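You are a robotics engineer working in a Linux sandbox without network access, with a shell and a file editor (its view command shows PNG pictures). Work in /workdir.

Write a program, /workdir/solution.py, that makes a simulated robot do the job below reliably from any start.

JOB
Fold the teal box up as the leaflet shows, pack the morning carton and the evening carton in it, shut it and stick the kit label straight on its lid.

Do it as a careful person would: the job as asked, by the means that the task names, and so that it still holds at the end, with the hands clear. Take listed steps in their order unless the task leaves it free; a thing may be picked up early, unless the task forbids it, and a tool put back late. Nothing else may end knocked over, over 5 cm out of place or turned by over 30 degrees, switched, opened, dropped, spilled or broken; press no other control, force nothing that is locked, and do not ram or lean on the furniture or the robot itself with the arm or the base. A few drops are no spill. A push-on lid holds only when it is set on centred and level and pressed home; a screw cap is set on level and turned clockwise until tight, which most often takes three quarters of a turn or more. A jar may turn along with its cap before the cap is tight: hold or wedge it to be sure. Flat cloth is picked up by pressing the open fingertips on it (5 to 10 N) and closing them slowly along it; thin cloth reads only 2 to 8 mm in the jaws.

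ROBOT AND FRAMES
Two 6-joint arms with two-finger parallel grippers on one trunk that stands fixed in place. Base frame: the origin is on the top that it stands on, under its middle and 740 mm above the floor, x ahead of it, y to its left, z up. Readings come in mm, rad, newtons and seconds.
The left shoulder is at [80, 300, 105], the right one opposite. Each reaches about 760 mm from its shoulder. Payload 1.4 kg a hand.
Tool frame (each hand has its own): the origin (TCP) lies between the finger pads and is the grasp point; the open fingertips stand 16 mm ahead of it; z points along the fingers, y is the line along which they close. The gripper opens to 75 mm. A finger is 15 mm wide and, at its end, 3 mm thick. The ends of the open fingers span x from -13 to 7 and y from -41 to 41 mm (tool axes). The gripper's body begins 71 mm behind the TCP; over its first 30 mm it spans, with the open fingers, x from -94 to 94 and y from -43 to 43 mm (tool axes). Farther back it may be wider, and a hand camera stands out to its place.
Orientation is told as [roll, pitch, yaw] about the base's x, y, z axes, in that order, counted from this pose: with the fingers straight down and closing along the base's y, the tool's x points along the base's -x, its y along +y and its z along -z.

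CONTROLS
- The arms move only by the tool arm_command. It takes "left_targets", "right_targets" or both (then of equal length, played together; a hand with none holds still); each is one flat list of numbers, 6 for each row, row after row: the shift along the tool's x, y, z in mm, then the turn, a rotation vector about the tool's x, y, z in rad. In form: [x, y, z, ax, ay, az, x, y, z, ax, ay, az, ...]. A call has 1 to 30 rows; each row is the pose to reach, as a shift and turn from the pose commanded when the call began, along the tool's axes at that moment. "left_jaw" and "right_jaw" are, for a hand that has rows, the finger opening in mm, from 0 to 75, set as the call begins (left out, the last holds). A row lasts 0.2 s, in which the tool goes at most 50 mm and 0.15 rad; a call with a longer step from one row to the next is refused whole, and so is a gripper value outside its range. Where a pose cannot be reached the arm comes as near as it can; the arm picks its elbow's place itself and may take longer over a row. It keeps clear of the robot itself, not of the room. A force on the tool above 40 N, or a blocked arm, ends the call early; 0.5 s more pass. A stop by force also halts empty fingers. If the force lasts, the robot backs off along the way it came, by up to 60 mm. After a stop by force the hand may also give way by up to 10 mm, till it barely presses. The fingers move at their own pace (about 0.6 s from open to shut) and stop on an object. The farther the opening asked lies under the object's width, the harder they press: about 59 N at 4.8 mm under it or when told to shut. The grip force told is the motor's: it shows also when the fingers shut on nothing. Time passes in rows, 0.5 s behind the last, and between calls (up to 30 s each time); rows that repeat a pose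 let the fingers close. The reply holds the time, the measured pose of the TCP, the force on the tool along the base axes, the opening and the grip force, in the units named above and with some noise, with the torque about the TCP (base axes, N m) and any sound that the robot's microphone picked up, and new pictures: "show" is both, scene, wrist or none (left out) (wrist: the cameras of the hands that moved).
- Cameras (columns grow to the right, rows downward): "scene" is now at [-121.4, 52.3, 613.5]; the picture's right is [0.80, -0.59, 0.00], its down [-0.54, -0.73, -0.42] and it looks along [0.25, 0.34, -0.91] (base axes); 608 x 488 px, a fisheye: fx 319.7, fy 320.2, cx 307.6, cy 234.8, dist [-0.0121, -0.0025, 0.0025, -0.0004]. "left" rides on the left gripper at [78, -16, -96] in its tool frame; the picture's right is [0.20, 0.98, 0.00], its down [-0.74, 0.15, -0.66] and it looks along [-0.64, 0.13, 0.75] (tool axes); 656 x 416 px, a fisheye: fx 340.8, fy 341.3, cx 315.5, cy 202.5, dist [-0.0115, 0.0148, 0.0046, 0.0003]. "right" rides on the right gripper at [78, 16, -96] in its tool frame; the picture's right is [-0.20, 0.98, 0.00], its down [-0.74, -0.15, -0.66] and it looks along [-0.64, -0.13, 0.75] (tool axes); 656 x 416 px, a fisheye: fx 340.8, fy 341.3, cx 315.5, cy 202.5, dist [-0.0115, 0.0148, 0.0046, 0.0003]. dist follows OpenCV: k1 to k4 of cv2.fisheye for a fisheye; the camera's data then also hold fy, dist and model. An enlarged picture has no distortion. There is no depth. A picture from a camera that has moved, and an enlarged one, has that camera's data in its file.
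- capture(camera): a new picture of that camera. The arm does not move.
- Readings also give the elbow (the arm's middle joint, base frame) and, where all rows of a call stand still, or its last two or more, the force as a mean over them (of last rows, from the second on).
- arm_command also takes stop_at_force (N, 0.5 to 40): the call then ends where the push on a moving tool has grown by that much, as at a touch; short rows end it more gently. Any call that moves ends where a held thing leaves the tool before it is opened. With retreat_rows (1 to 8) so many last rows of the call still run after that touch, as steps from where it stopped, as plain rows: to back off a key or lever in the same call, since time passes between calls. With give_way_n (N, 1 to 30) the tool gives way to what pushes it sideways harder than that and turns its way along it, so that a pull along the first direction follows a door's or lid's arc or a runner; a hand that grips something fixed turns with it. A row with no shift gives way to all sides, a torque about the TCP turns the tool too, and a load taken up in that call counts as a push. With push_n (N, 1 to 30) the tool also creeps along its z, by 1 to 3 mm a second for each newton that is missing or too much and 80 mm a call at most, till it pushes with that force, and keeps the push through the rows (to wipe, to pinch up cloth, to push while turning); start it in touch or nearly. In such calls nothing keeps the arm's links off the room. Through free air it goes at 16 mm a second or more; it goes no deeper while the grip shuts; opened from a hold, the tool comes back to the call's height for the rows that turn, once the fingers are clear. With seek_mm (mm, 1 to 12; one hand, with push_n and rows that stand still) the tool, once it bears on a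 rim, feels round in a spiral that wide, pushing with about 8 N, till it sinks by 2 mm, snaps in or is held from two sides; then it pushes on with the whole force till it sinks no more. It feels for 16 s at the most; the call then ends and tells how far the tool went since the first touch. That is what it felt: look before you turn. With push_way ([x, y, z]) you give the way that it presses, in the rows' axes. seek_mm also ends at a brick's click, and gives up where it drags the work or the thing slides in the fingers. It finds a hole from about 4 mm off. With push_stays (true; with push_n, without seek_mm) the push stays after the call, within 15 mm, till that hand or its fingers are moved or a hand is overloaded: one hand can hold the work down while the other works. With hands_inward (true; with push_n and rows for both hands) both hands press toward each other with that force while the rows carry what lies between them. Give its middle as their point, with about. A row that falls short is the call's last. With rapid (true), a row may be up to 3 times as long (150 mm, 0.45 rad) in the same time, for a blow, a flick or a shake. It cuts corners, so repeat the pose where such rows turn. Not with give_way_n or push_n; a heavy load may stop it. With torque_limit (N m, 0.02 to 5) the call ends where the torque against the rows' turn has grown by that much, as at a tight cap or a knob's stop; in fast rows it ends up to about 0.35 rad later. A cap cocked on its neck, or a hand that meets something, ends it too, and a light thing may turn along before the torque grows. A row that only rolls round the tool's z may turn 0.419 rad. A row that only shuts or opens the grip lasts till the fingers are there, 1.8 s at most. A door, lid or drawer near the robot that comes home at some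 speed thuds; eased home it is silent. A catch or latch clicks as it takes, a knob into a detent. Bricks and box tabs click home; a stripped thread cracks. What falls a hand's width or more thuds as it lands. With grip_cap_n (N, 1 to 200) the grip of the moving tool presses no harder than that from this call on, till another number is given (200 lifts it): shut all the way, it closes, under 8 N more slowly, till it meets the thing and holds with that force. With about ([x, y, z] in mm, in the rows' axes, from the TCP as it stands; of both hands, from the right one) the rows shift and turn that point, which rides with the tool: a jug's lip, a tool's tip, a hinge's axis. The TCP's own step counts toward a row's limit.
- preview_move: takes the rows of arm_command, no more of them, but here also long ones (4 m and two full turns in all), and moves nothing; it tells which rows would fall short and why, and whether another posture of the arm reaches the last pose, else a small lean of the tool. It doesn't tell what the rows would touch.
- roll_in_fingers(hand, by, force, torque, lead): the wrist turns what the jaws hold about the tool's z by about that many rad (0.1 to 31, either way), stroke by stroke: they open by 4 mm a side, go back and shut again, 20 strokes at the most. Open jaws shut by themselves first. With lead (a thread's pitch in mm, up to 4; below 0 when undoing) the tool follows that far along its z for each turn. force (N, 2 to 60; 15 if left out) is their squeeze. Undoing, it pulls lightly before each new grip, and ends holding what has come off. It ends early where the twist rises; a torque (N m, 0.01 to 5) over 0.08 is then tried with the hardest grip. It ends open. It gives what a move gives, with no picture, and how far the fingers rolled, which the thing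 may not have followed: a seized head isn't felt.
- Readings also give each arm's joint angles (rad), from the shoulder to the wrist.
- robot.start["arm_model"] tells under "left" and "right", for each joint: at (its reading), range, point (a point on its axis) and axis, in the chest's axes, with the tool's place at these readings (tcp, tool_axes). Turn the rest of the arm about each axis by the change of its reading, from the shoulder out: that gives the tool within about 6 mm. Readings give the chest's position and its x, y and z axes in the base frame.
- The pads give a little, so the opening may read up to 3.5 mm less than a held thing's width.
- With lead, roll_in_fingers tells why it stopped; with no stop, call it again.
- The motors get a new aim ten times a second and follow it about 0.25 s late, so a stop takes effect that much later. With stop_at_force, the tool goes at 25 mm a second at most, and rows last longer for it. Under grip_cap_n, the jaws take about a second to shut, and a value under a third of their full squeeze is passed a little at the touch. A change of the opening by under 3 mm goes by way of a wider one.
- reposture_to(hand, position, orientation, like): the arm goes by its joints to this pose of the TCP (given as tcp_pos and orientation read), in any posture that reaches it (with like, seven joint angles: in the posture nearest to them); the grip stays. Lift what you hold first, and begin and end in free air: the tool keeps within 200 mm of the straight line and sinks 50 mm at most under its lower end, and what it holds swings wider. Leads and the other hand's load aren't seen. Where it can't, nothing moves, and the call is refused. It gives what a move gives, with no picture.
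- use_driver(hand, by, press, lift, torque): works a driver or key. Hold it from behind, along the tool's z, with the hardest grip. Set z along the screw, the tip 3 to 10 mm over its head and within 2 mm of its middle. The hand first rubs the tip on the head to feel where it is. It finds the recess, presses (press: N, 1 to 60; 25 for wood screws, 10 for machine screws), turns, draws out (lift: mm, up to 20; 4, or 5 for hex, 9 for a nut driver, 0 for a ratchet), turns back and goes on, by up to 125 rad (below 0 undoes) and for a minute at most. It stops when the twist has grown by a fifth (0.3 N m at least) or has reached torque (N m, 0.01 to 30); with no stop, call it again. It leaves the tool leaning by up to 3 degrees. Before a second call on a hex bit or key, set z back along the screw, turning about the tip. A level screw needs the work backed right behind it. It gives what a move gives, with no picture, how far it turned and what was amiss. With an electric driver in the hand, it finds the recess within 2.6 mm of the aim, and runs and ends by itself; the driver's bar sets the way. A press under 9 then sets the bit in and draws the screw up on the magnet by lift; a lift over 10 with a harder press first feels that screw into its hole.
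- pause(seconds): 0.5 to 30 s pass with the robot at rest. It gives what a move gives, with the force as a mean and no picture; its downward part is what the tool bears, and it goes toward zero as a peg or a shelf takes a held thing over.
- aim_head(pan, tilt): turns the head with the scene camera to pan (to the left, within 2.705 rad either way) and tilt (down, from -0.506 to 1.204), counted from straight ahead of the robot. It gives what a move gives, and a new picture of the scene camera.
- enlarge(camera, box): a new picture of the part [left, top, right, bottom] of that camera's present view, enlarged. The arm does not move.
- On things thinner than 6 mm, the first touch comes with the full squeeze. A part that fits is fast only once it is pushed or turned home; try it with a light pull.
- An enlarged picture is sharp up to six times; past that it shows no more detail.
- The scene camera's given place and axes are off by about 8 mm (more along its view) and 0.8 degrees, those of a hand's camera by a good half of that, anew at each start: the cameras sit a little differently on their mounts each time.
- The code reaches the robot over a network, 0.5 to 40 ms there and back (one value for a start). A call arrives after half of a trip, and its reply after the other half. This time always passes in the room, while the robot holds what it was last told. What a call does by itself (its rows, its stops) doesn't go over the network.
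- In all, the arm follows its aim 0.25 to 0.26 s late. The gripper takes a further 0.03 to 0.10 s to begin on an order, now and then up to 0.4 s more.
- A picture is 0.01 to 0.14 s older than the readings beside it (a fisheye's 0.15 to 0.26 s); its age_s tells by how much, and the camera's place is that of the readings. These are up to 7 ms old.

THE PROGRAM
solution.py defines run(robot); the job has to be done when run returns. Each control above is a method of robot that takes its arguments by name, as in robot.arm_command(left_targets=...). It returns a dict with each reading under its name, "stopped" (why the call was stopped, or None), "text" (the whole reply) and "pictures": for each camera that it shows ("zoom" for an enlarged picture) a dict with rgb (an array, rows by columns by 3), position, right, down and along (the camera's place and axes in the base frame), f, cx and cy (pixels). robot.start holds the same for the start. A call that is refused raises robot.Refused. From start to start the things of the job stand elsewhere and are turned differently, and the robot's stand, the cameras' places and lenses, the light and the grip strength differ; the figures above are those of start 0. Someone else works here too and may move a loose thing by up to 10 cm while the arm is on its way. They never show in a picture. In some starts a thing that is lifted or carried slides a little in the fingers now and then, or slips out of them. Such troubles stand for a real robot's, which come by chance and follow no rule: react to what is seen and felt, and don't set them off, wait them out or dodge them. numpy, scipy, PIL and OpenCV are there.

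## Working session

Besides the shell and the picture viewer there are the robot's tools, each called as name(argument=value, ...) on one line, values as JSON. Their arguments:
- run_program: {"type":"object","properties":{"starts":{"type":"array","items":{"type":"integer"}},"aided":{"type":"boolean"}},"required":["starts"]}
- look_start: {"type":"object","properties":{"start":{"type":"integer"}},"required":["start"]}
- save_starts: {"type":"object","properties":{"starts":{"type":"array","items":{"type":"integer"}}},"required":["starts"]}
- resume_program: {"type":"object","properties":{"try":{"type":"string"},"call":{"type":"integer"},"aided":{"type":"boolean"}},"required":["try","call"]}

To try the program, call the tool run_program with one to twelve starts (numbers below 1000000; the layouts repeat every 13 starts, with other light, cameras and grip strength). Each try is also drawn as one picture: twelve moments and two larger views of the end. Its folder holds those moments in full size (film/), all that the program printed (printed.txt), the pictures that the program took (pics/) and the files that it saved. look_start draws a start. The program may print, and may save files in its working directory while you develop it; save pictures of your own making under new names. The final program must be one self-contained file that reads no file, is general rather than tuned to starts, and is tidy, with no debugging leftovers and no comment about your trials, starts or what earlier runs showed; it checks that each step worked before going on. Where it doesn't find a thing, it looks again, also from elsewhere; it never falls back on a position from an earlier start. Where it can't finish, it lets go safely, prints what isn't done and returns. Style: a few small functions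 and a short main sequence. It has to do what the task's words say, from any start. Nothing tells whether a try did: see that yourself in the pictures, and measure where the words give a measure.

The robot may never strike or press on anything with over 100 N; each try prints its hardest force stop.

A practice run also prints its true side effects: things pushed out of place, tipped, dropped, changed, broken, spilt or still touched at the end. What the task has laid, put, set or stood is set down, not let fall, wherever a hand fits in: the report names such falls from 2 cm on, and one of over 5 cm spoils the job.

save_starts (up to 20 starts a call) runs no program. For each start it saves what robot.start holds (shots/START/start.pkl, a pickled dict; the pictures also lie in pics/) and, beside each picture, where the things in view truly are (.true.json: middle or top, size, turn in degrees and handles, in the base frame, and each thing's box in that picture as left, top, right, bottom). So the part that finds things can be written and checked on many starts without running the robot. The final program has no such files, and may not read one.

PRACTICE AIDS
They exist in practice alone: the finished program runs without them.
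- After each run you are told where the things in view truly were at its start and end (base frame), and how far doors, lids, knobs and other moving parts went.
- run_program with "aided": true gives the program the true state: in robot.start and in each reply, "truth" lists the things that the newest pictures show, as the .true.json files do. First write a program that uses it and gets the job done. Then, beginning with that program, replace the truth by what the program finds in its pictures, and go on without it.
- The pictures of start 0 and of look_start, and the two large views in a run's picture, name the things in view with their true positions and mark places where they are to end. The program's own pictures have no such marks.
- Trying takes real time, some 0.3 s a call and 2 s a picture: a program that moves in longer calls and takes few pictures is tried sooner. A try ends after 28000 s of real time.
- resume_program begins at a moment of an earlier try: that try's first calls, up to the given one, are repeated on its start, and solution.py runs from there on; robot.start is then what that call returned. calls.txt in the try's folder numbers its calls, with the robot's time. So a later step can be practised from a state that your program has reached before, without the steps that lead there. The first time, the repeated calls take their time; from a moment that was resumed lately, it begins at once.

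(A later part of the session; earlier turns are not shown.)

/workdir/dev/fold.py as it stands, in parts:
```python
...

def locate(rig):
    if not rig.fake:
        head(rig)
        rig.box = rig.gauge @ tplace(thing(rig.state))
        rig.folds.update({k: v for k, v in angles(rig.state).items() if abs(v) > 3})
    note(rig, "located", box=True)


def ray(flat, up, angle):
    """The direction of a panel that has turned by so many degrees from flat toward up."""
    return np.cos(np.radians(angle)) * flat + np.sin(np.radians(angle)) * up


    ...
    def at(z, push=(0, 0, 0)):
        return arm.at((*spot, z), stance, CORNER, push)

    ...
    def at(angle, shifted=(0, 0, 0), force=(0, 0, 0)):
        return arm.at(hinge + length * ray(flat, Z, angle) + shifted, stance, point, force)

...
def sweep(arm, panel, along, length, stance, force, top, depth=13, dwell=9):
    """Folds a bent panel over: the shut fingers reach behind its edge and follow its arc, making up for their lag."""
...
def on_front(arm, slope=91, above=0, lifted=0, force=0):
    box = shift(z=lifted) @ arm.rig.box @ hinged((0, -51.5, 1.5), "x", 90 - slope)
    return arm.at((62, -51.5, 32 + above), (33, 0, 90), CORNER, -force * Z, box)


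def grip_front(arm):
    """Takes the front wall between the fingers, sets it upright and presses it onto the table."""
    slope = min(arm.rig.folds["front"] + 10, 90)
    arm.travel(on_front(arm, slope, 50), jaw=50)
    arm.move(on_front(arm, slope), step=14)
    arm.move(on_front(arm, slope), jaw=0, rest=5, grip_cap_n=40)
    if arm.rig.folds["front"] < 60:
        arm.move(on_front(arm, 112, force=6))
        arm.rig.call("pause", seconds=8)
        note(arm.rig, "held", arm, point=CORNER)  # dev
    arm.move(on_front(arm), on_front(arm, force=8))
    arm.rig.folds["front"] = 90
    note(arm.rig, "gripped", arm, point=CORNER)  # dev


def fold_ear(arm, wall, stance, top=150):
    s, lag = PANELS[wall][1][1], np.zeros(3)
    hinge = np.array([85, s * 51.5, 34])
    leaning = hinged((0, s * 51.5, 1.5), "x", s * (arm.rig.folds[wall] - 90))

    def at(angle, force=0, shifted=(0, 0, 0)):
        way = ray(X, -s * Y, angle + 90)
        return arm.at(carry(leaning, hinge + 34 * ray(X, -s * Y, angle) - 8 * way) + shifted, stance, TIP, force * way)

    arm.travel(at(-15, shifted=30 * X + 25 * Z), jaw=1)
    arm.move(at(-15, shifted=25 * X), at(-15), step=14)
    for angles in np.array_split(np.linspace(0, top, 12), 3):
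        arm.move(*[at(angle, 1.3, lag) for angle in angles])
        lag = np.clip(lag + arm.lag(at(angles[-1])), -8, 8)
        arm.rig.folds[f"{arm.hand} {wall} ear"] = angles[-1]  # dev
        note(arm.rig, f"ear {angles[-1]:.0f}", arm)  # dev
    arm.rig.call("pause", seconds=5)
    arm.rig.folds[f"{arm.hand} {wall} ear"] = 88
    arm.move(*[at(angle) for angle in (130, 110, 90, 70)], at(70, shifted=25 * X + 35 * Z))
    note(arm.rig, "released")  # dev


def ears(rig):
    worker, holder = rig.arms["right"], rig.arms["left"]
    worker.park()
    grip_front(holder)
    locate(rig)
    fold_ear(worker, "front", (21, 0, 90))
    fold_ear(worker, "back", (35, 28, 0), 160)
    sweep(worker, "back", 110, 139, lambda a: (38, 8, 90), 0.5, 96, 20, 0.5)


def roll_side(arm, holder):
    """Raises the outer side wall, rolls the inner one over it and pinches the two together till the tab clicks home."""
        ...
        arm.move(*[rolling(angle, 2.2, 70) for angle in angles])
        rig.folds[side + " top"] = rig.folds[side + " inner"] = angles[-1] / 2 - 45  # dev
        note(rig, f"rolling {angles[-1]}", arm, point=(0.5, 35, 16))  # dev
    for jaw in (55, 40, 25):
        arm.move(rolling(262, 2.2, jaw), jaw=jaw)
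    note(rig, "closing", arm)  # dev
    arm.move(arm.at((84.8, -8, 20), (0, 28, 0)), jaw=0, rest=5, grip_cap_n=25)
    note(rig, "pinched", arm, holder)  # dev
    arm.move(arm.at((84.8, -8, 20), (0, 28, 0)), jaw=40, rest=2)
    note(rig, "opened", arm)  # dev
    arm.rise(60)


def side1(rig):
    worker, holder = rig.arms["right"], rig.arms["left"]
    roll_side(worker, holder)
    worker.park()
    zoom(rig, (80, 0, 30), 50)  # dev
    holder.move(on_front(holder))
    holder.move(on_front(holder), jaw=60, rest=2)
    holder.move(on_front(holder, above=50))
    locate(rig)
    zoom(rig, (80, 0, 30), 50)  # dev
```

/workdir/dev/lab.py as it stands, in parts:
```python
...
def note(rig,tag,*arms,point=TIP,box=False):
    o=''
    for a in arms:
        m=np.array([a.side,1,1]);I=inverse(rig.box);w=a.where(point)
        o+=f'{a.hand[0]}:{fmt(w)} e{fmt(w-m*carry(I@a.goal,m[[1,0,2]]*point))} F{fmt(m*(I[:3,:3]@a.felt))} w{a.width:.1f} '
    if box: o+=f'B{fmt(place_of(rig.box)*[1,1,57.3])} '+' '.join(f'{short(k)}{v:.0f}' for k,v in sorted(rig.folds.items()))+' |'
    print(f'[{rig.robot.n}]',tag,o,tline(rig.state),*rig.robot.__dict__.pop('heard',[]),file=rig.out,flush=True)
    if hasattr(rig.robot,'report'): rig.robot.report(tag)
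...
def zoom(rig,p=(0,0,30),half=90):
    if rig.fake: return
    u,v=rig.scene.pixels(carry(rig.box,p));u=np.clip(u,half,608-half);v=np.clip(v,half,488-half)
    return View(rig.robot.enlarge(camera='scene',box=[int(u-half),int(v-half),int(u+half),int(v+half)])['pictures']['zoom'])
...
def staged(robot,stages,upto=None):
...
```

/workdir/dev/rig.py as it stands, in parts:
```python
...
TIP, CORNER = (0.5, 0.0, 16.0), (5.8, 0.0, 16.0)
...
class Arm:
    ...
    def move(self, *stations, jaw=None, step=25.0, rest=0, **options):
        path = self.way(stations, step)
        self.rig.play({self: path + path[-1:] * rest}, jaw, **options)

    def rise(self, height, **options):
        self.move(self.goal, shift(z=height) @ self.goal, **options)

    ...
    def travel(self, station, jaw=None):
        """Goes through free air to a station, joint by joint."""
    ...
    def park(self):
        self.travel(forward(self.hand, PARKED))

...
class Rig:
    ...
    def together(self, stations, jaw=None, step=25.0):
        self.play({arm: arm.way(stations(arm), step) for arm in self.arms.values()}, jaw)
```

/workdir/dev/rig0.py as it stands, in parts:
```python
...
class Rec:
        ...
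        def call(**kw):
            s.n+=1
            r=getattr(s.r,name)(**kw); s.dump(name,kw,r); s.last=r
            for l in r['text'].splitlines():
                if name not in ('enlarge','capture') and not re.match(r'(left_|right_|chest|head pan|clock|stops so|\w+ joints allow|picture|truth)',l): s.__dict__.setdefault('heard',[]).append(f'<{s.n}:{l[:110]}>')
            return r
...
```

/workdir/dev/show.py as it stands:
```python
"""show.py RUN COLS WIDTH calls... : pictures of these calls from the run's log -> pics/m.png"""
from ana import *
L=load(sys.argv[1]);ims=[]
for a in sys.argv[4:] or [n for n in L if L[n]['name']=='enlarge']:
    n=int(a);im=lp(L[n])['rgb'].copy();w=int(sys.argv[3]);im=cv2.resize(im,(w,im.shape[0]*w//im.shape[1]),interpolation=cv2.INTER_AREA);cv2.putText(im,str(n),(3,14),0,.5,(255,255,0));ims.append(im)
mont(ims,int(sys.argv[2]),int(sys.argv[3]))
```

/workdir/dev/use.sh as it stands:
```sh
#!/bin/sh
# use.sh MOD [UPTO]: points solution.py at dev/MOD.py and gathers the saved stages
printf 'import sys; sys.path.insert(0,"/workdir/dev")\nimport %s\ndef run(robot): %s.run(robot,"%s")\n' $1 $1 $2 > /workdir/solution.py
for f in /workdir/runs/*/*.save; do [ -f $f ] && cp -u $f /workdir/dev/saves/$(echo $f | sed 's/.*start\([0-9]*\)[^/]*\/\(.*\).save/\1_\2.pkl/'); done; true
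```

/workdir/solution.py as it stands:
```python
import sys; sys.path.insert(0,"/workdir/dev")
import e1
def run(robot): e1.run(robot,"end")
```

View /workdir/pics/m.png

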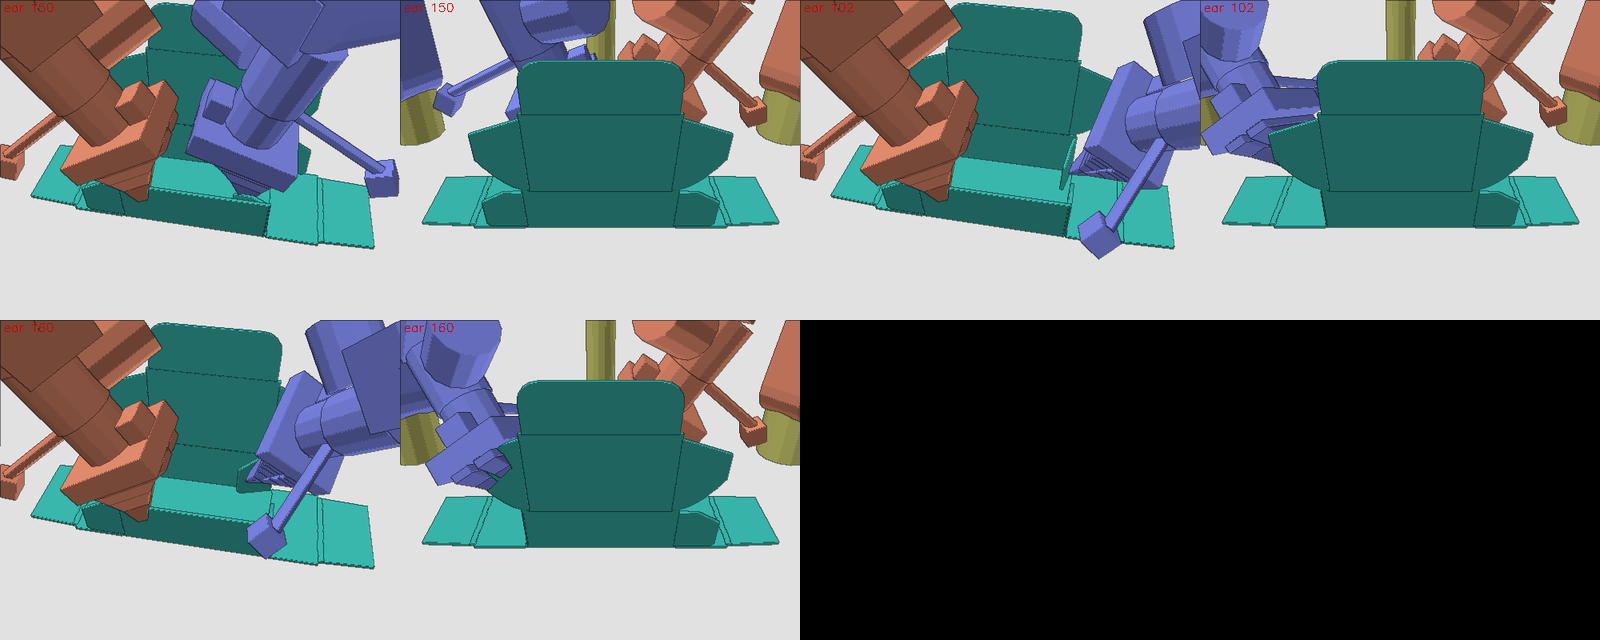

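```bash
cd /workdir/dev; sed -i 's/(35, 28, 0), 160/(32, 28, 90), 155/; s/at(-15/at(-25/g' fold.py; sed -i 's/(62, -51.5, 32 + above), (33, 0, 90)/(62, -51.5, 32 + above), (33, 0, 90)/; s/on_front(arm, 112, force=6)/on_front(arm, 100, force=6)/' fold.py; BOX=1 timeout 500 python3 fake.py main 10 2>&1 | tail -16; sh use.sh main end
```

```text
10 [19] tipped: Rpl/lid -24, Rpl/tuck -24, Rf-/lid -21, Rf+/lid -21, Rpl/right wing -7.7, Rf-/tuck -6.4, Rf-/right wing 1.2
10 [22] pinched: Rf-/tuck -22, Rpl/tuck -19, Rpl/lid -4.3, Rpl/right wing 1.5
10 [44] held: Lf-/left wing -2.1, Lf-/front -0.3
10 [50] ear 150: Rf+/right front ear 1.8
10 [52] released: Rf+/right front ear 1.5
10 [55] ear 42: Rf-/right wing -8.5, Rpl/right wing -7.2, Rf+/right wing -2.4, Rf+/right back ear 1.3
10 [72] under: Lf+/front -4.7, Lf-/front -1.9
10 [77] upright: Lf+/front -4.7, Lf-/front -1.9
10 [81] rolling 235: Rf+/right inner -8.1
10 [82] rolling 262: Rf+/right inner -2.9
10 [85] closing: Rf-/right outer 0.2, Rf-/right top 1.4
10 [86] pinched: Rf-/right top -8.1, Rf-/right inner -7.7, Rf-/right outer -2.7, Rf-/right front ear -2.4, Rf+/right inner -0.4, Rf+/right front ear 0.2
10 [92] located: Lf-/front -1.9, Lf+/front 0
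10 calls 92 time 215 box [240.    0.   -1.6]
```

```bash
cd /workdir/dev; sed -i 's/(32, 28, 90), 155/(42, 28, 90), 155/' fold.py; BOX=1 timeout 500 python3 fake.py main 10 2>&1 | grep -E "ear [0-9]+:|released|LIMIT"; sh use.sh main end
```

```text
10 [50] ear 150: Rf+/right front ear 1.8
10 [52] released: Rf+/right front ear 1.5
10 [55] ear 42: Rf-/right wing -8.8, Rf+/right wing -0.4, Rf+/right back ear -0.1
10 [57] ear 155: Rf-/right back ear -1.1
```

resume_program(try="022_start10", call=135, aided=true)

```text
start 10: the program ran to its end; ended at 400 s after 72 calls; force stops 0; side effects: none; picture: runs/027_start10/film.png
truly, at the start (base frame, mm): teal box middle [262.0, -20.0, 2.0], turned 93.0 degrees; morning carton middle [205.0, -449.0, 9.0], turned 78.0 degrees; teal box inside top [258.0, -20.0, 3.0], turned 93.0 degrees; evening carton middle [261.0, -321.0, 9.0], turned 141.0 degrees; kit label middle [266.0, 375.0, 75.0], turned 127.0 degrees; label feeder middle [234.0, 351.0, 38.0], turned 127.0 degrees; teal box left inner wall middle [273.0, -202.0, 2.0], turned to -0.0 degrees (shut 90.0, open 0.0); teal box left wall top middle [271.0, -170.0, 2.0], turned to -0.0 degrees (shut 90.0, open 0.0); teal box left front ear middle [348.0, -122.0, 2.0], turned to -0.0 degrees (shut 90.0, open 0.0); teal box right inner wall middle [251.0, 163.0, 2.0], turned to -0.0 degrees (shut 90.0, open 0.0); teal box left outer wall middle [269.0, -138.0, 2.0], turned to -0.0 degrees (shut 90.0, open 0.0); teal box right front ear middle [335.0, 92.0, 2.0], turned to -0.0 degrees (shut 90.0, open 0.0); teal box right wall top middle [253.0, 131.0, 2.0], turned to -0.0 degrees (shut 90.0, open 0.0); teal box right outer wall middle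 [255.0, 98.0, 2.0], turned to -0.0 degrees (shut 90.0, open 0.0); teal box left back ear middle [189.0, -132.0, 2.0], turned to 0.0 degrees (shut 90.0, open 0.0); teal box front wall middle [342.0, -15.0, 2.0], turned to 0.0 degrees (shut 90.0, open 0.0)
truly, at the end (base frame, mm): teal box middle [258.0, -1.0, 2.0], turned -89.0 degrees; morning carton middle [205.0, -449.0, 9.0], turned 78.0 degrees; teal box inside top [262.0, -1.0, 3.0], turned -89.0 degrees; evening carton middle [261.0, -321.0, 9.0], turned 141.0 degrees; kit label middle [266.0, 375.0, 75.0], turned 127.0 degrees; teal box left front ear middle [190.0, 106.0, 25.0], turned to 0.0 degrees (shut 90.0, open 0.0); teal box front wall middle [190.0, -1.0, 26.0], turned to 57.1 degrees (shut 90.0, open 0.0); teal box left outer wall middle [256.0, 117.0, 2.0], turned to 0.4 degrees (shut 90.0, open 0.0); teal box left wall top middle [256.0, 150.0, 2.0], turned to 0.4 degrees (shut 90.0, open 0.0); teal box back wall middle [323.0, 0.0, 28.0], turned to 61.7 degrees (shut 90.0, open 0.0); teal box right front ear middle [211.0, -87.0, 37.0], turned to 88.7 degrees (shut 90.0, open 0.0); teal box left inner wall middle [256.0, 182.0, 3.0], turned to 0.1 degrees (shut 90.0, open 0.0); teal box left lid wing middle [360.0, 99.0, 98.0], turned to 0.1 degrees (shut 90.0, open 0.0); teal box lid middle [361.0, 0.0, 98.0], turned to 0.4 degrees (shut 90.0, open 0.0); teal box right outer wall middle [259.0, -119.0, 2.0], turned to 1.9 degrees (shut 90.0, open 0.0); teal box tuck flap middle [396.0, 1.0, 164.0], turned to 0.0 degrees (shut 90.0, open 0.0)
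truly, parts that move: teal box left inner wall turns from 90 (shut) to 0 (open) degrees: -0 at the start, -0 to 0.1 on the way, 0.1 at the end; teal box left wall top turns from 90 (shut) to 0 (open) degrees: -0 at the start, -0.1 to 0.5 on the way, 0.4 at the end; teal box left front ear turns from 90 (shut) to 0 (open) degrees: -0 at the start, -0 to -0 on the way, 0 at the end; teal box right inner wall turns from 90 (shut) to 0 (open) degrees: -0 at the start, -1.1 to 13.5 on the way, -1.1 at the end; teal box left outer wall turns from 90 (shut) to 0 (open) degrees: -0 at the start, -0.1 to 1 on the way, 0.4 at the end; teal box right front ear turns from 90 (shut) to 0 (open) degrees: -0 at the start, -0 to 152.8 on the way, 88.7 at the end; teal box right wall top turns from 90 (shut) to 0 (open) degrees: -0 at the start, -0 to 35.6 on the way, 21.7 at the end; teal box right outer wall turns from 90 (shut) to 0 (open) degrees: -0 at the start, -1.1 to 16.1 on the way, 1.9 at the end
```

```bash
cd /workdir/dev; cat ../runs/027*/out.txt; python3 show.py 027 2 450
```

```text
=== call 135 t=247.6 next: back2
[137] hold l:(115.7 -3.0 9.0) e(-4.3 -3.0 6.0) F(0.1 0.3 -12.2) w0.0  box[248,1,2]-90/0 B32 F48
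[140] swept 58 [ 0.5 -2.6 -0.9] r:(100.1 134.0 105.5) e(0.1 2.6 1.6) F(-0.6 -1.1 -1.1) w0.2  box[248,1,2]-90/0 B57 lid3
[141] swept 86 [ 1.2 -3.  -1.5] r:(100.2 65.7 127.1) e(-0.3 3.0 2.8) F(-0.7 -1.2 -1.6) w0.2  box[248,1,2]-90/0 B83 lid7 rW6
[142] swept 114 [ 0.4 -1.2 -0.5] r:(100.9 2.9 115.8) e(-0.3 1.3 0.9) F(-0.4 -1.1 -1.8) w0.2  box[248,1,2]-90/0 lid7 rW6
[143] swept 142 [-0.  -1.8 -0.3] r:(101.4 -43.3 82.3) e(1.0 1.6 1.8) F(-2.2 -0.3 -4.5) w0.2  box[248,1,1]-90/0 lBE-2 lid7 rW6
[144] held r:(101.5 -43.7 81.5) e(1.1 1.2 1.1) F(-1.7 -0.4 -3.7) w0.2  box[248,1,1]-90/0 lBE-3 lid7 rBE-2 rW6
[146] released  box[248,1,2]-90/0 B79
[148] located B(250.0 -3.0 -90.6) B78 F48 | box[248,0,2]-90/0 B78
=== call 148 t=283.3 next: ears
[154] held l:(59.6 -42.6 33.4) e(-2.4 3.6 1.9) F(1.1 -1.0 -2.3) w2.8  box[250,-1,2]-90/0 B76 F99
[155] gripped l:(59.3 -47.1 34.1) e(-2.7 3.9 2.1) F(0.7 -0.7 -5.7) w2.8  box[250,-1,2]-89/1 B76 F90
[156] located B(252.0 -4.0 -89.6) B76 F90 | box[250,-1,2]-89/1 B76 F90
[159] ear 41 r:(116.8 -40.4 32.5) e(0.9 -5.0 -1.5) F(-0.5 1.5 0.9) w0.2  box[255,2,2]-87/0 B75 F90 rFE26
[160] ear 95 r:(94.9 -22.7 32.6) e(6.4 -10.4 -1.9) F(-1.9 1.2 -0.6) w0.2  box[256,3,2]-86/0 F90 rFE101
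[161] ear 150 r:(56.3 -22.3 33.8) e(2.8 -2.6 -2.2) F(-0.9 -0.6 0.2) w0.2  box[255,2,2]-87/0 B75 F90 rFE153
[163] released  box[254,2,2]-87/0 F90 rFE89
[166] ear 42 r:(119.4 45.8 36.6) e(3.9 2.6 -0.6) F(-2.0 -0.6 -0.8) w0.2  box[254,2,2]-88/0 F90 rBE20 rFE89
[167] ear 99 r:(120.0 45.5 39.6) e(35.5 22.3 -2.9) F(-5.5 -6.9 3.7) w0.2  box[253,3,2]-88/0 F90 rBE20 rFE89
[168] ear 155 r:(90.3 57.6 44.3) e(40.8 27.0 2.2) F(-8.1 -2.6 -1.9) w0.2  box[251,13,2]-85/0 F91 rBE31 rFE89
[170] released  box[245,9,2]-89/0 F91 rBE16 rFE89
[173] swept 84 [-0.7 -0.6  0.4] r:(111.0 71.4 119.5) e(1.0 0.6 -0.2) F(-0.2 -0.2 0.3) w0.2  box[246,9,2]-89/0 B83 F91 rBE16
[174] swept 88 [-1.3 -2.3  0.6] r:(111.1 62.5 120.5) e(1.8 2.3 -0.3) F(-0.6 -0.3 -0.3) w0.2  box[246,9,2]-89/0 B86 F91 rBE16
[175] swept 92 [-1.5 -2.3  0.7] r:(110.8 51.6 121.0) e(2.1 2.3 -0.1) F(-0.7 -0.4 -0.2) w0.2  box[246,9,2]-89/0 B91 F91 rBE16 rW2
[176] swept 96 [-1.3 -1.5  0.8] r:(110.8 42.2 121.4) e(2.3 1.4 0.4) F(-1.2 -0.2 -1.6) w0.2  box[246,9,2]-89/0 B94 F91 rBE16 rW2
[177] held r:(110.8 42.2 121.3) e(2.3 1.5 0.3) F(-1.2 -0.2 -1.6) w0.2  box[246,9,2]-89/0 B95 F91 rBE16 rW2
[179] released  box[246,9,2]-89/0 B79 F91
=== call 179 t=360.4 next: side1
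[182] under r:(193.5 -14.9 19.2) e(2.9 3.1 -0.4) F(-1.9 -0.4 -1.1) w0.2  box[242,7,27]-89/28 F44 rBE16 rFE89 rO4 rT2
[184] down r:(190.4 -15.9 34.2) e(4.5 2.1 -2.9) F(-3.6 -0.3 -1.4) w0.2 l:(60.1 -62.5 34.2) e(2.6 -0.7 0.9) F(-2.7 3.2 -9.0) w2.8  box[248,1,2]-89/1 F72 rBE17 rFE89 rI12 rO10 rT14
[185] rising 40 r:(171.5 -15.0 68.0) e(3.6 3.0 -0.4) F(-1.7 -0.2 0.4) w0.2  box[248,1,2]-89/1 F72 rBE23 rFE89 rI14 rO16 rT36
[186] rising 60 r:(137.1 -17.6 96.0) e(-3.1 0.4 4.4) F(-0.9 0.4 -1.4) w0.2  box[249,1,2]-88/1 F72 rBE14 rFE89 rO2 rT22
[187] rising 80 r:(101.2 -16.2 105.5) e(-5.0 1.8 1.5) F(0.0 -0.1 0.4) w0.2  box[249,1,2]-88/1 F72 rBE14 rFE89 rO2 rT22
[188] upright r:(101.1 -16.0 105.8) e(-5.1 2.0 1.8) F(0.2 -0.1 0.9) w0.2 l:(58.3 -50.6 36.9) e(0.7 0.3 2.1) F(-0.6 -0.1 -7.1) w2.8  box[249,1,2]-88/0 F91 rBE14 rFE89 rO2 rT22
[189] risen r:(68.5 -17.2 105.8) e(-8.8 0.8 0.9) F(0.3 -0.2 1.1) w0.2  box[249,1,2]-88/0 B59 F91 rBE14 rFE89 rO2
[191] opened r:(50.8 -11.0 85.0) e(-4.3 -3.0 -2.0) F(0.5 -0.2 0.4) w70.1  box[249,1,2]-88/0 F91 rBE14 rFE89 rO2 rT22
[192] rolling 200 r:(56.4 -13.7 42.6) e(10.7 -5.7 -8.4) F(0.0 -0.3 1.3) w70.1  box[249,1,2]-88/0 B59 F91 rBE14 rFE89 rO2 rT22
[193] rolling 235 r:(72.6 -16.2 22.3) e(14.6 -8.2 -7.8) F(0.2 0.6 -0.3) w70.1  box[249,1,2]-88/0 F91 rBE14 rFE89 rO2 rT22
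[194] rolling 262 r:(88.6 -14.4 14.9) e(14.1 -6.4 -6.1) F(0.4 0.2 0.2) w70.2  box[249,1,2]-88/0 F91 rBE14 rFE72 rO2 rT22
[197] closing r:(102.8 -12.4 16.3) e(15.8 -4.4 -4.8) F(0.1 -0.3 1.5) w25.1  box[249,0,2]-88/0 B60 F91 rBE14 rFE69 rO2 rT22
[198] pinched r:(84.5 -6.3 17.3) e(-0.3 1.7 -2.7) F(0.5 -1.1 2.5) w2.5 l:(57.0 -49.9 37.1) e(-0.6 1.0 2.2) F(-0.4 -0.1 -7.1) w2.8  box[250,0,2]-88/0 B60 F91 rBE14 rFE89 rO2 rT22
[199] opened r:(84.4 -6.3 17.5) e(-0.4 1.7 -2.5) F(0.3 -0.9 1.6) w40.7  box[250,0,2]-88/0 B60 F91 rBE14 rFE89 rO2 rT22
[206] located B(260.0 -4.1 -89.6) B62 F57 rBE88 rFE89 rI86 rO80 rT86 | box[258,-1,2]-89/0 B62 F57 rFE89 rO2
=== call 207 t=400.4 next: end
```

```bash
cd /workdir/dev
python3 - <<'E'
s=open('fold.py').read()
s=s.replace("+ shifted, stance, TIP, force * way)","+ shifted, stance(angle), TIP, force * way)")
s=s.replace('"front", (21, 0, 90))','"front", lambda a: (21, 0, 90))').replace('(42, 28, 90), 155','lambda a: (42, 30, np.interp(a, [70, 130], [0, 80])), 158').replace("at(-25","at(-18")
s=s.replace("""    arm.move(arm.at((84.8, -8, 20), (0, 28, 0)), jaw=40, rest=2)
""","""    rig.call("pause", seconds=5)
    note(rig, "waited", arm)  # dev
    arm.move(arm.at((84.8, -8, 20), (0, 28, 0)), jaw=0, rest=5, grip_cap_n=200)
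    note(rig, "hard", arm)  # dev
    arm.move(arm.at((84.8, -8, 20), (0, 28, 0), push=-12 * Z), rest=5)
    note(rig, "down", arm)  # dev
    arm.move(arm.at((84.8, -8, 20), (0, 28, 0)))
    arm.move(arm.at((84.8, -8, 20), (0, 28, 0)), jaw=40, rest=2)
""")
open('fold.py','w').write(s)
E
BOX=1 timeout 500 python3 fake.py main 10 2>&1 | grep -E "ear [0-9]+:|released|LIMIT"; sh use.sh main end
```

```text
10 [50] ear 150: Rf+/right front ear 1.8
10 [52] released: Rf+/right front ear 1.5
10 [55] ear 43: Rf-/right back ear 1.6
10 [57] ear 158: Rf-/right back ear -2.4, Rf+/right back ear 0.4
```

resume_program(try="027_start10", call=148, aided=true)

```text
start 10: the program ran to its end; ended at 419 s after 63 calls; force stops 0; side effects: none; picture: runs/028_start10/film.png
truly, at the start (base frame, mm): teal box middle [262.0, -20.0, 2.0], turned 93.0 degrees; morning carton middle [205.0, -449.0, 9.0], turned 78.0 degrees; teal box inside top [258.0, -20.0, 3.0], turned 93.0 degrees; evening carton middle [261.0, -321.0, 9.0], turned 141.0 degrees; kit label middle [266.0, 375.0, 75.0], turned 127.0 degrees; label feeder middle [234.0, 351.0, 38.0], turned 127.0 degrees; teal box left inner wall middle [273.0, -202.0, 2.0], turned to -0.0 degrees (shut 90.0, open 0.0); teal box left wall top middle [271.0, -170.0, 2.0], turned to -0.0 degrees (shut 90.0, open 0.0); teal box left front ear middle [348.0, -122.0, 2.0], turned to -0.0 degrees (shut 90.0, open 0.0); teal box right inner wall middle [251.0, 163.0, 2.0], turned to -0.0 degrees (shut 90.0, open 0.0); teal box left outer wall middle [269.0, -138.0, 2.0], turned to -0.0 degrees (shut 90.0, open 0.0); teal box right front ear middle [335.0, 92.0, 2.0], turned to -0.0 degrees (shut 90.0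, open 0.0); teal box right wall top middle [253.0, 131.0, 2.0], turned to -0.0 degrees (shut 90.0, open 0.0); teal box right outer wall middle [255.0, 98.0, 2.0], turned to -0.0 degrees (shut 90.0, open 0.0); teal box left back ear middle [189.0, -132.0, 2.0], turned to 0.0 degrees (shut 90.0, open 0.0); teal box front wall middle [342.0, -15.0, 2.0], turned to 0.0 degrees (shut 90.0, open 0.0)
truly, at the end (base frame, mm): teal box middle [260.0, -3.0, 2.0], turned -91.0 degrees; morning carton middle [205.0, -449.0, 9.0], turned 78.0 degrees; teal box inside top [264.0, -4.0, 3.0], turned -91.0 degrees; evening carton middle [261.0, -321.0, 9.0], turned 141.0 degrees; kit label middle [266.0, 375.0, 75.0], turned 127.0 degrees; teal box left front ear middle [195.0, 105.0, 25.0], turned to 0.0 degrees (shut 90.0, open 0.0); teal box front wall middle [192.0, -2.0, 26.0], turned to 57.0 degrees (shut 90.0, open 0.0); teal box left outer wall middle [262.0, 115.0, 2.0], turned to 0.5 degrees (shut 90.0, open 0.0); teal box left wall top middle [263.0, 147.0, 2.0], turned to 0.4 degrees (shut 90.0, open 0.0); teal box back wall middle [323.0, -5.0, 29.0], turned to 66.4 degrees (shut 90.0, open 0.0); teal box left lid wing middle [357.0, 93.0, 102.0], turned to 0.1 degrees (shut 90.0, open 0.0); teal box right front ear middle [210.0, -87.0, 37.0], turned to 89.9 degrees (shut 90.0, open 0.0); teal box left inner wall middle [264.0, 179.0, 3.0], turned to 0.1 degrees (shut 90.0, open 0.0); teal box lid middle [355.0, -6.0, 101.0], turned to 0.1 degrees (shut 90.0, open 0.0); teal box right inner wall middle [257.0, -102.0, 65.0], turned to 72.7 degrees (shut 90.0, open 0.0); teal box right back ear middle [300.0, -92.0, 36.0], turned to 82.7 degrees (shut 90.0, open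 0.0)
truly, parts that move: teal box left inner wall turns from 90 (shut) to 0 (open) degrees: -0 at the start, -0 to 0.1 on the way, 0.1 at the end; teal box left wall top turns from 90 (shut) to 0 (open) degrees: -0 at the start, -0.1 to 0.5 on the way, 0.4 at the end; teal box left front ear turns from 90 (shut) to 0 (open) degrees: -0 at the start, -0 to -0 on the way, 0 at the end; teal box right inner wall turns from 90 (shut) to 0 (open) degrees: -0 at the start, -0 to 122.8 on the way, 72.7 at the end; teal box left outer wall turns from 90 (shut) to 0 (open) degrees: -0 at the start, -0 to 0.9 on the way, 0.5 at the end; teal box right front ear turns from 90 (shut) to 0 (open) degrees: -0 at the start, -0 to 154.6 on the way, 89.9 at the end; teal box right wall top turns from 90 (shut) to 0 (open) degrees: -0 at the start, -0 to 69.5 on the way, 34.5 at the end; teal box right outer wall turns from 90 (shut) to 0 (open) degrees: -0 at the start, -0 to 90.5 on the way, 51.9 at the end
```

```bash
cd /workdir/dev; cat ../runs/028*/out.txt | tail -n +8; python3 show.py 028 2 450
```

```text
[163] released  box[254,2,2]-88/0 F90 rFE90
[166] ear 43 r:(115.9 43.2 36.0) e(0.6 0.9 -1.2) F(-0.5 -1.2 0.4) w0.1  box[254,2,2]-88/0 F90 rBE42 rFE90
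[167] ear 101 r:(86.4 26.7 41.1) e(0.8 1.7 -0.9) F(-0.1 -0.9 1.4) w0.1  box[253,1,2]-88/0 B77 F90 rBE89 rFE90
[168] ear 158 r:(57.0 43.4 39.0) e(1.7 4.9 0.9) F(0.5 -1.0 1.7) w0.1  box[253,1,2]-88/0 B72 F90 rBE143 rFE90
[170] released  box[253,2,2]-88/0 F90 rBE83 rFE90
[173] swept 84 [-0.3  1.   0.4] r:(110.1 68.5 119.2) e(0.1 -1.1 -0.6) F(-0.4 0.2 -0.8) w0.1  box[253,1,2]-88/0 B70 F90 rBE83
[174] swept 88 [-0.8  0.4  0.7] r:(110.0 60.7 119.5) e(0.3 -0.4 -1.4) F(-0.1 -0.2 -0.1) w0.1  box[253,1,2]-88/0 B70 F90 rBE83 rFE90
[175] swept 92 [-0.2 -0.1  0.1] r:(109.8 51.7 121.7) e(0.6 0.0 0.4) F(-0.7 0.1 -1.1) w0.1  box[253,1,2]-88/0 B70 F90 rBE83 rFE90
[176] swept 96 [-0.6  1.8  0.8] r:(110.8 40.9 120.1) e(1.0 -2.0 -0.3) F(-0.5 0.1 -0.8) w0.1  box[253,1,2]-88/0 B70 F90 rBE83 rFE90
[177] held r:(110.8 40.9 120.1) e(1.0 -2.0 -0.3) F(-0.5 0.1 -0.8) w0.1  box[253,1,2]-88/0 B70 F90 rBE83 rFE90
[179] released  box[253,1,2]-88/0 B63 F90 rBE83
=== call 179 t=368.2 next: side1
[182] under r:(193.6 -15.7 18.6) e(3.0 2.3 -1.0) F(-2.6 -0.3 -1.6) w0.1  box[245,8,27]-89/26 F46 rBE83 rFE90 rO3
[184] down r:(190.1 -16.1 35.3) e(4.1 1.9 -1.8) F(-3.7 -0.2 -1.5) w0.1 l:(62.1 -62.3 34.4) e(4.5 -0.5 1.1) F(-3.1 3.2 -9.1) w2.5  box[250,4,2]-89/0 F72 rBE83 rFE90 rI11 rO12 rT12
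[185] rising 40 r:(169.4 -13.2 70.6) e(1.5 4.8 2.3) F(-2.9 -0.1 -2.1) w0.1  box[250,4,2]-89/0 F72 rBE83 rFE90 rI12 rO31 rT13
[186] rising 60 r:(140.1 -13.9 95.4) e(-0.1 4.1 3.8) F(-2.7 0.1 -3.5) w0.1  box[250,4,2]-89/0 F72 rBE83 rFE90 rI9 rO53 rT10
[187] rising 80 r:(105.6 -15.1 103.9) e(-0.7 2.9 -0.0) F(-0.5 -0.6 0.3) w0.1  box[250,4,2]-89/0 F72 rBE83 rFE90 rI7 rO74 rT7
[188] upright r:(105.3 -15.6 103.8) e(-0.9 2.4 -0.1) F(-0.3 -0.6 0.7) w0.1 l:(60.0 -50.1 37.5) e(2.4 0.9 2.7) F(-1.5 -0.1 -8.7) w2.5  box[250,3,2]-89/0 F91 rBE83 rFE90 rI6 rO75 rT7
[189] risen r:(74.4 -15.8 103.7) e(-2.9 2.2 -1.2) F(-0.6 -0.7 1.3) w0.1  box[250,3,2]-89/0 F91 rBE90 rFE90 rI8 rO90 rT10
[191] opened r:(47.6 -9.0 91.1) e(-7.5 -1.0 4.1) F(-0.2 0.7 -2.5) w70.1  box[250,3,2]-89/0 F91 rBE92 rFE90 rI12 rO90 rT45
[192] rolling 200 r:(45.6 -9.7 50.3) e(-0.1 -1.7 -0.7) F(1.2 -0.3 -0.5) w70.1  box[250,3,2]-89/0 F91 rBE90 rFE90 rI50 rO88 rT70
[193] rolling 235 r:(51.9 -8.3 34.3) e(-6.1 -0.3 4.2) F(2.1 0.7 -3.0) w70.1  box[250,3,2]-89/0 B66 F91 rBE88 rFE90 rI79 rO88 rT65
[194] rolling 262 r:(58.0 -9.2 29.5) e(-16.4 -1.2 8.5) F(3.7 1.4 -3.3) w70.1  box[250,3,2]-89/0 F91 rBE89 rFE90 rI93 rO88 rT62
[197] closing r:(77.8 -6.2 24.9) e(-9.2 1.8 3.8) F(3.0 -0.0 -0.2) w25.6  box[252,-3,2]-89/0 B66 F90 rBE89 rFE90 rI103 rO89 rT56
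[198] pinched r:(82.3 -5.7 24.4) e(-2.5 2.3 4.4) F(-0.2 0.4 -2.0) w15.0 l:(53.8 -47.5 37.6) e(-3.8 3.4 2.7) F(-0.0 -0.4 -7.2) w2.5  box[252,-3,2]-89/0 B66 F90 rBE90 rFE90 rI115 rO90 rT55
[199] waited r:(82.5 -5.8 24.3) e(-2.3 2.2 4.3) F(-0.3 0.4 -2.2) w14.2  box[252,-3,2]-89/0 B66 F90 rBE90 rFE90 rI116 rO90 rT55
[200] hard r:(85.7 -5.6 24.1) e(0.9 2.4 4.1) F(-0.7 0.5 -2.9) w8.5  box[252,-3,2]-89/0 B66 F90 rBE90 rFE90 rI123 rO90 rT56
[201] down r:(84.8 -4.5 25.0) e(0.0 3.5 5.0) F(-0.7 0.9 -15.1) w8.4  box[252,-3,2]-89/0 B66 F90 rBE90 rFE90 rI123 rO90 rT56
[203] opened r:(79.2 -3.2 26.3) e(-5.6 4.8 6.3) F(-0.2 0.5 -3.2) w40.5  box[252,-3,2]-89/0 B66 F90 rBE89 rFE90 rI108 rO89 rT42
[210] located B(262.0 -6.1 -91.6) B66 F57 rBE88 rFE90 rI73 rO80 rT86 | box[260,-3,2]-91/0 B66 F57 rFE90 rI73
=== call 211 t=418.9 next: end
```

```bash
cd /workdir/dev; python3 - <<'E'
s=open('fold.py').read()
l='''    sweep(worker, "back", 110, 139, lambda a: (38, 8, 90), 0.5, 96, 20, 0.5)
'''
s=s.replace(l,'')
s=s.replace("    roll_side(worker, holder)\n","    locate(rig)\n"+l+"    rig.folds['back'] = 78\n    roll_side(worker, holder)\n")
open('fold.py','w').write(s)
E
sh use.sh main end
```

```text
(no output)
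```

resume_program(try="028_start10", call=179, aided=true)

```text
start 10: the program ran to its end; ended at 433 s after 42 calls; force stops 0; side effects: none; picture: runs/029_start10/film.png
truly, at the start (base frame, mm): teal box middle [262.0, -20.0, 2.0], turned 93.0 degrees; morning carton middle [205.0, -449.0, 9.0], turned 78.0 degrees; teal box inside top [258.0, -20.0, 3.0], turned 93.0 degrees; evening carton middle [261.0, -321.0, 9.0], turned 141.0 degrees; kit label middle [266.0, 375.0, 75.0], turned 127.0 degrees; label feeder middle [234.0, 351.0, 38.0], turned 127.0 degrees; teal box left inner wall middle [273.0, -202.0, 2.0], turned to -0.0 degrees (shut 90.0, open 0.0); teal box left wall top middle [271.0, -170.0, 2.0], turned to -0.0 degrees (shut 90.0, open 0.0); teal box left front ear middle [348.0, -122.0, 2.0], turned to -0.0 degrees (shut 90.0, open 0.0); teal box right inner wall middle [251.0, 163.0, 2.0], turned to -0.0 degrees (shut 90.0, open 0.0); teal box left outer wall middle [269.0, -138.0, 2.0], turned to -0.0 degrees (shut 90.0, open 0.0); teal box right front ear middle [335.0, 92.0, 2.0], turned to -0.0 degrees (shut 90.0, open 0.0); teal box right wall top middle [253.0, 131.0, 2.0], turned to -0.0 degrees (shut 90.0, open 0.0); teal box right outer wall middle [255.0, 98.0, 2.0], turned to -0.0 degrees (shut 90.0, open 0.0); teal box left back ear middle [189.0, -132.0, 2.0], turned to 0.0 degrees (shut 90.0, open 0.0); teal box front wall middle [342.0, -15.0, 2.0], turned to 0.0 degrees (shut 90.0, open 0.0)
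truly, at the end (base frame, mm): teal box middle [262.0, -1.0, 2.0], turned -89.0 degrees; morning carton middle [205.0, -449.0, 9.0], turned 78.0 degrees; teal box inside top [266.0, -1.0, 3.0], turned -89.0 degrees; evening carton middle [261.0, -321.0, 9.0], turned 141.0 degrees; kit label middle [266.0, 375.0, 75.0], turned 127.0 degrees; teal box left front ear middle [193.0, 105.0, 25.0], turned to 0.0 degrees (shut 90.0, open 0.0); teal box front wall middle [195.0, -2.0, 26.0], turned to 57.0 degrees (shut 90.0, open 0.0); teal box left outer wall middle [259.0, 117.0, 2.0], turned to 0.4 degrees (shut 90.0, open 0.0); teal box left wall top middle [259.0, 150.0, 2.0], turned to 0.4 degrees (shut 90.0, open 0.0); teal box left back ear middle [322.0, 108.0, 27.0], turned to -1.2 degrees (shut 90.0, open 0.0); teal box left lid wing middle [352.0, 100.0, 103.0], turned to 0.1 degrees (shut 90.0, open 0.0); teal box back wall middle [324.0, 1.0, 29.0], turned to 68.2 degrees (shut 90.0, open 0.0); teal box left inner wall middle [258.0, 182.0, 3.0], turned to 0.1 degrees (shut 90.0, open 0.0); teal box right front ear middle [216.0, -87.0, 37.0], turned to 89.9 degrees (shut 90.0, open 0.0); teal box lid middle [354.0, 1.0, 103.0], turned to 0.3 degrees (shut 90.0, open 0.0); teal box right inner wall middle [264.0, -100.0, 66.0], turned to 73.1 degrees (shut 90.0, open 0.0)
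truly, parts that move: teal box left inner wall turns from 90 (shut) to 0 (open) degrees: -0 at the start, -0 to 0.1 on the way, 0.1 at the end; teal box left wall top turns from 90 (shut) to 0 (open) degrees: -0 at the start, -0 to 0.5 on the way, 0.4 at the end; teal box left front ear turns from 90 (shut) to 0 (open) degrees: -0 at the start, -0 to -0 on the way, 0 at the end; teal box right inner wall turns from 90 (shut) to 0 (open) degrees: -0 at the start, -0 to 124.4 on the way, 73.1 at the end; teal box left outer wall turns from 90 (shut) to 0 (open) degrees: -0 at the start, -0 to 0.9 on the way, 0.4 at the end; teal box right front ear turns from 90 (shut) to 0 (open) degrees: -0 at the start, -0 to 154.6 on the way, 89.9 at the end; teal box right wall top turns from 90 (shut) to 0 (open) degrees: -0 at the start, -0 to 65.3 on the way, 32 at the end; teal box right outer wall turns from 90 (shut) to 0 (open) degrees: -0 at the start, -0 to 90.5 on the way, 52.1 at the end
```

```bash
cd /workdir/dev; cat ../runs/029*/out.txt; python3 show.py 029 2 450
```

```text
=== call 179 t=368.2 next: side1
[180] located B(255.0 -2.0 -88.6) B63 F90 rBE83 rFE88 | box[253,1,2]-88/0 B63 F90 rBE83
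[183] swept 74 [-1.1 -0.4  0.8] r:(111.3 94.8 114.3) e(1.3 0.4 -0.7) F(0.0 -0.5 0.4) w0.1  box[253,1,2]-88/0 B75 F90 rBE83
[184] swept 81 [-0.9  0.1  0.7] r:(109.7 76.4 118.8) e(0.8 -0.1 -0.9) F(0.2 -0.6 0.6) w0.1  box[253,1,2]-88/0 B83 F90 rBE83
[185] swept 89 [-0.6  0.4  0.5] r:(110.0 58.6 120.9) e(0.9 -0.5 -0.2) F(-0.1 -0.5 0.2) w0.1  box[253,1,2]-88/0 B90 F90 rBE83 rW2
[186] swept 96 [-0.4 -1.7  0. ] r:(110.5 45.1 121.5) e(1.1 1.6 0.7) F(-0.6 -0.5 -1.0) w0.1  box[253,1,2]-88/0 B93 F90 lid3 rBE83 rW5
[187] held r:(110.5 45.1 121.4) e(1.1 1.7 0.6) F(-0.6 -0.5 -0.9) w0.1  box[253,1,2]-88/0 B93 F90 lid3 rBE83 rW5
[189] released  box[253,1,2]-88/0 B79 F90
[192] under r:(194.9 -14.8 18.3) e(4.3 3.2 -1.2) F(-4.5 -0.6 -3.4) w0.1  box[247,10,28]-87/27 F45 rBE83 rFE90 rO3
[194] down r:(190.6 -14.9 34.1) e(4.7 3.1 -2.9) F(-4.0 -0.3 -1.8) w0.1 l:(62.4 -62.6 34.2) e(4.8 -0.8 1.0) F(-2.8 3.0 -8.5) w2.4  box[251,7,2]-87/0 F72 rBE83 rFE90 rI10 rO12 rT11
[195] rising 40 r:(171.0 -12.6 69.8) e(3.1 5.4 1.4) F(-4.0 -0.2 -3.2) w0.1  box[252,7,2]-87/0 F72 rBE83 rFE90 rI11 rO31 rT12
[196] rising 60 r:(141.1 -14.5 94.0) e(0.9 3.5 2.5) F(-3.1 0.2 -4.0) w0.1  box[252,7,2]-87/0 F72 rBE83 rFE90 rI8 rO53 rT9
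[197] rising 80 r:(106.3 -14.4 102.9) e(0.0 3.6 -1.0) F(-0.6 -0.8 0.3) w0.1  box[252,7,2]-87/0 F72 rBE83 rFE90 rI7 rO73 rT7
[198] upright r:(106.2 -14.4 103.0) e(-0.1 3.6 -0.9) F(-0.5 -0.8 0.4) w0.1 l:(59.9 -50.9 37.7) e(2.3 0.0 2.8) F(-1.0 -0.1 -7.8) w2.4  box[253,6,2]-87/0 F90 rBE83 rFE90 rI6 rO74 rT7
[199] risen r:(76.2 -15.1 103.8) e(-1.2 2.9 -1.2) F(-0.5 -1.1 1.9) w0.1  box[253,6,2]-87/0 F90 rBE90 rFE90 rI7 rO90 rT8
[201] opened r:(45.5 -9.5 93.3) e(-9.6 -1.5 6.3) F(0.2 0.8 -2.9) w70.2  box[253,6,2]-87/0 F90 rBE93 rFE90 rI13 rO90 rT44
[202] rolling 200 r:(43.4 -9.4 51.0) e(-2.3 -1.4 -0.0) F(1.0 0.3 -1.3) w70.1  box[253,6,2]-87/0 B71 F91 rBE92 rFE90 rI52 rO88 rT65
[203] rolling 235 r:(51.1 -8.2 36.2) e(-6.9 -0.2 6.1) F(1.7 1.5 -4.6) w70.2  box[253,6,2]-87/0 F91 rBE89 rFE90 rI83 rO88 rT58
[204] rolling 262 r:(55.9 -8.8 32.3) e(-18.6 -0.8 11.2) F(3.5 2.1 -4.9) w70.4  box[253,6,2]-87/0 F91 rBE89 rFE90 rI97 rO89 rT54
[207] closing r:(77.3 -4.0 25.7) e(-9.7 4.0 4.7) F(2.7 0.1 -1.4) w25.3  box[255,0,2]-87/0 B70 F90 rBE89 rFE90 rI109 rO89 rT48
[208] pinched r:(80.5 -4.6 25.6) e(-4.3 3.4 5.6) F(-0.2 0.5 -2.1) w19.7 l:(53.3 -47.5 37.3) e(-4.2 3.4 2.5) F(0.4 -0.4 -6.4) w2.4  box[255,0,2]-87/0 B70 F90 rBE89 rFE90 rI116 rO90 rT47
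[209] waited r:(81.8 -4.4 25.5) e(-3.0 3.6 5.5) F(-0.3 0.4 -2.0) w17.7  box[255,0,2]-87/0 B69 F90 rBE89 rFE90 rI117 rO90 rT49
[210] hard r:(86.4 -4.2 24.9) e(1.6 3.8 4.9) F(-1.0 0.5 -3.4) w7.7  box[255,0,2]-87/0 B69 F90 rBE90 rFE90 rI124 rO90 rT55
[211] down r:(85.5 -3.2 25.9) e(0.7 4.8 5.9) F(-0.9 0.8 -15.0) w7.6  box[255,0,2]-87/0 B68 F90 rBE90 rFE90 rI124 rO90 rT55
[213] opened r:(78.3 -1.8 27.8) e(-6.5 6.2 7.8) F(-0.5 0.9 -4.3) w40.4  box[255,0,2]-87/0 B68 F90 rBE89 rFE90 rI108 rO89 rT40
[220] located B(264.0 -4.1 -89.6) B68 F57 rBE83 rFE90 rI73 rO80 rT86 | box[262,-1,2]-89/0 B68 F57 rFE90 rI73
=== call 221 t=432.6 next: end
```

```bash
cd /workdir/dev; cat > e2.py <<'E'
from fold import *
from lab import *
def test(rig):
    arm,holder=rig.arms['right'],rig.arms['left']
    def rising(angle, force=0, shifted=(0, 0, 0)):
        where = (88.2, -18, 1.5) + 104 * ray(X, Z, angle) + shifted
        return arm.at(where, (np.interp(angle, [20, 90], [42, 10]), angle / 3.5, (angle - 96) / 4), TIP, force * ray(X, Z, angle + 90))
    def rolling(angle, force=0, jaw=0):
        where = (85, -12, 60) + 40 * ray(X, Z, angle) - 5 * ray(X, Z, angle + 90)
        return arm.at(where, (np.interp(angle, [90, 200], [10, 0]), 30, 0), (0.5, jaw / 2, 16), force * ray(X, Z, angle + 90))
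    arm.travel(rising(10, shifted=32 * X + 50 * Z), jaw=1)
    holder.move(on_front(holder), on_front(holder, 72), on_front(holder, 72, lifted=55), step=12)
    arm.move(rising(10, shifted=32 * X), rising(10), step=14)
    rig.together(lambda a: [rising(20, 0.7)] if a is arm else [on_front(holder, 72), on_front(holder, 72, force=5)], step=9)
    arm.move(*[rising(angle, 0.9) for angle in range(30,95,10)])
    holder.move(on_front(holder, force=8),rest=15)
    arm.move(*[rising(angle) for angle in range(80,35,-10)],rising(40,shifted=30*X+30*Z));note(rig,'raised')
    rig.folds['right outer']=50
    locate(rig)
    sweep(arm, "back", 110, 139, lambda a: (38, 8, 90), 0.5, 96, 20, 0.5)
    arm.travel(rising(40,shifted=30*X+30*Z))
    arm.move(*[rising(angle, 0.7) for angle in range(40,95,10)]);note(rig,'risen')
    arm.move(rolling(110, 2), rolling(125, 2, 25), rolling(135, 2, 50), rolling(145, 2, 70),*[rolling(a,2.2,70) for a in (155,170,185,200)], jaw=70);note(rig,'200')
    arm.move(*[rolling(a,2.2,70) for a in (215,225,235,245,255,262)]);note(rig,'262')
    for jaw in (55, 40, 25): arm.move(rolling(262, 2.2, jaw), jaw=jaw)
    P=arm.at((84.8, -12, 24), (0, 30, 0))
    for i in range(6):
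        arm.move(P,jaw=0,rest=6,grip_cap_n=200);note(rig,'hard',arm)
        arm.move(P,jaw=24,rest=2);note(rig,'eased',arm)
    arm.move(P,jaw=40,rest=2);arm.rise(60);arm.park();locate(rig);zoom(rig,(80,0,30),50)
def run(robot,upto=None): staged(robot,[('side1',test),('end',0)],upto)
E
sh use.sh e2 end
```

```text
(no output)
```

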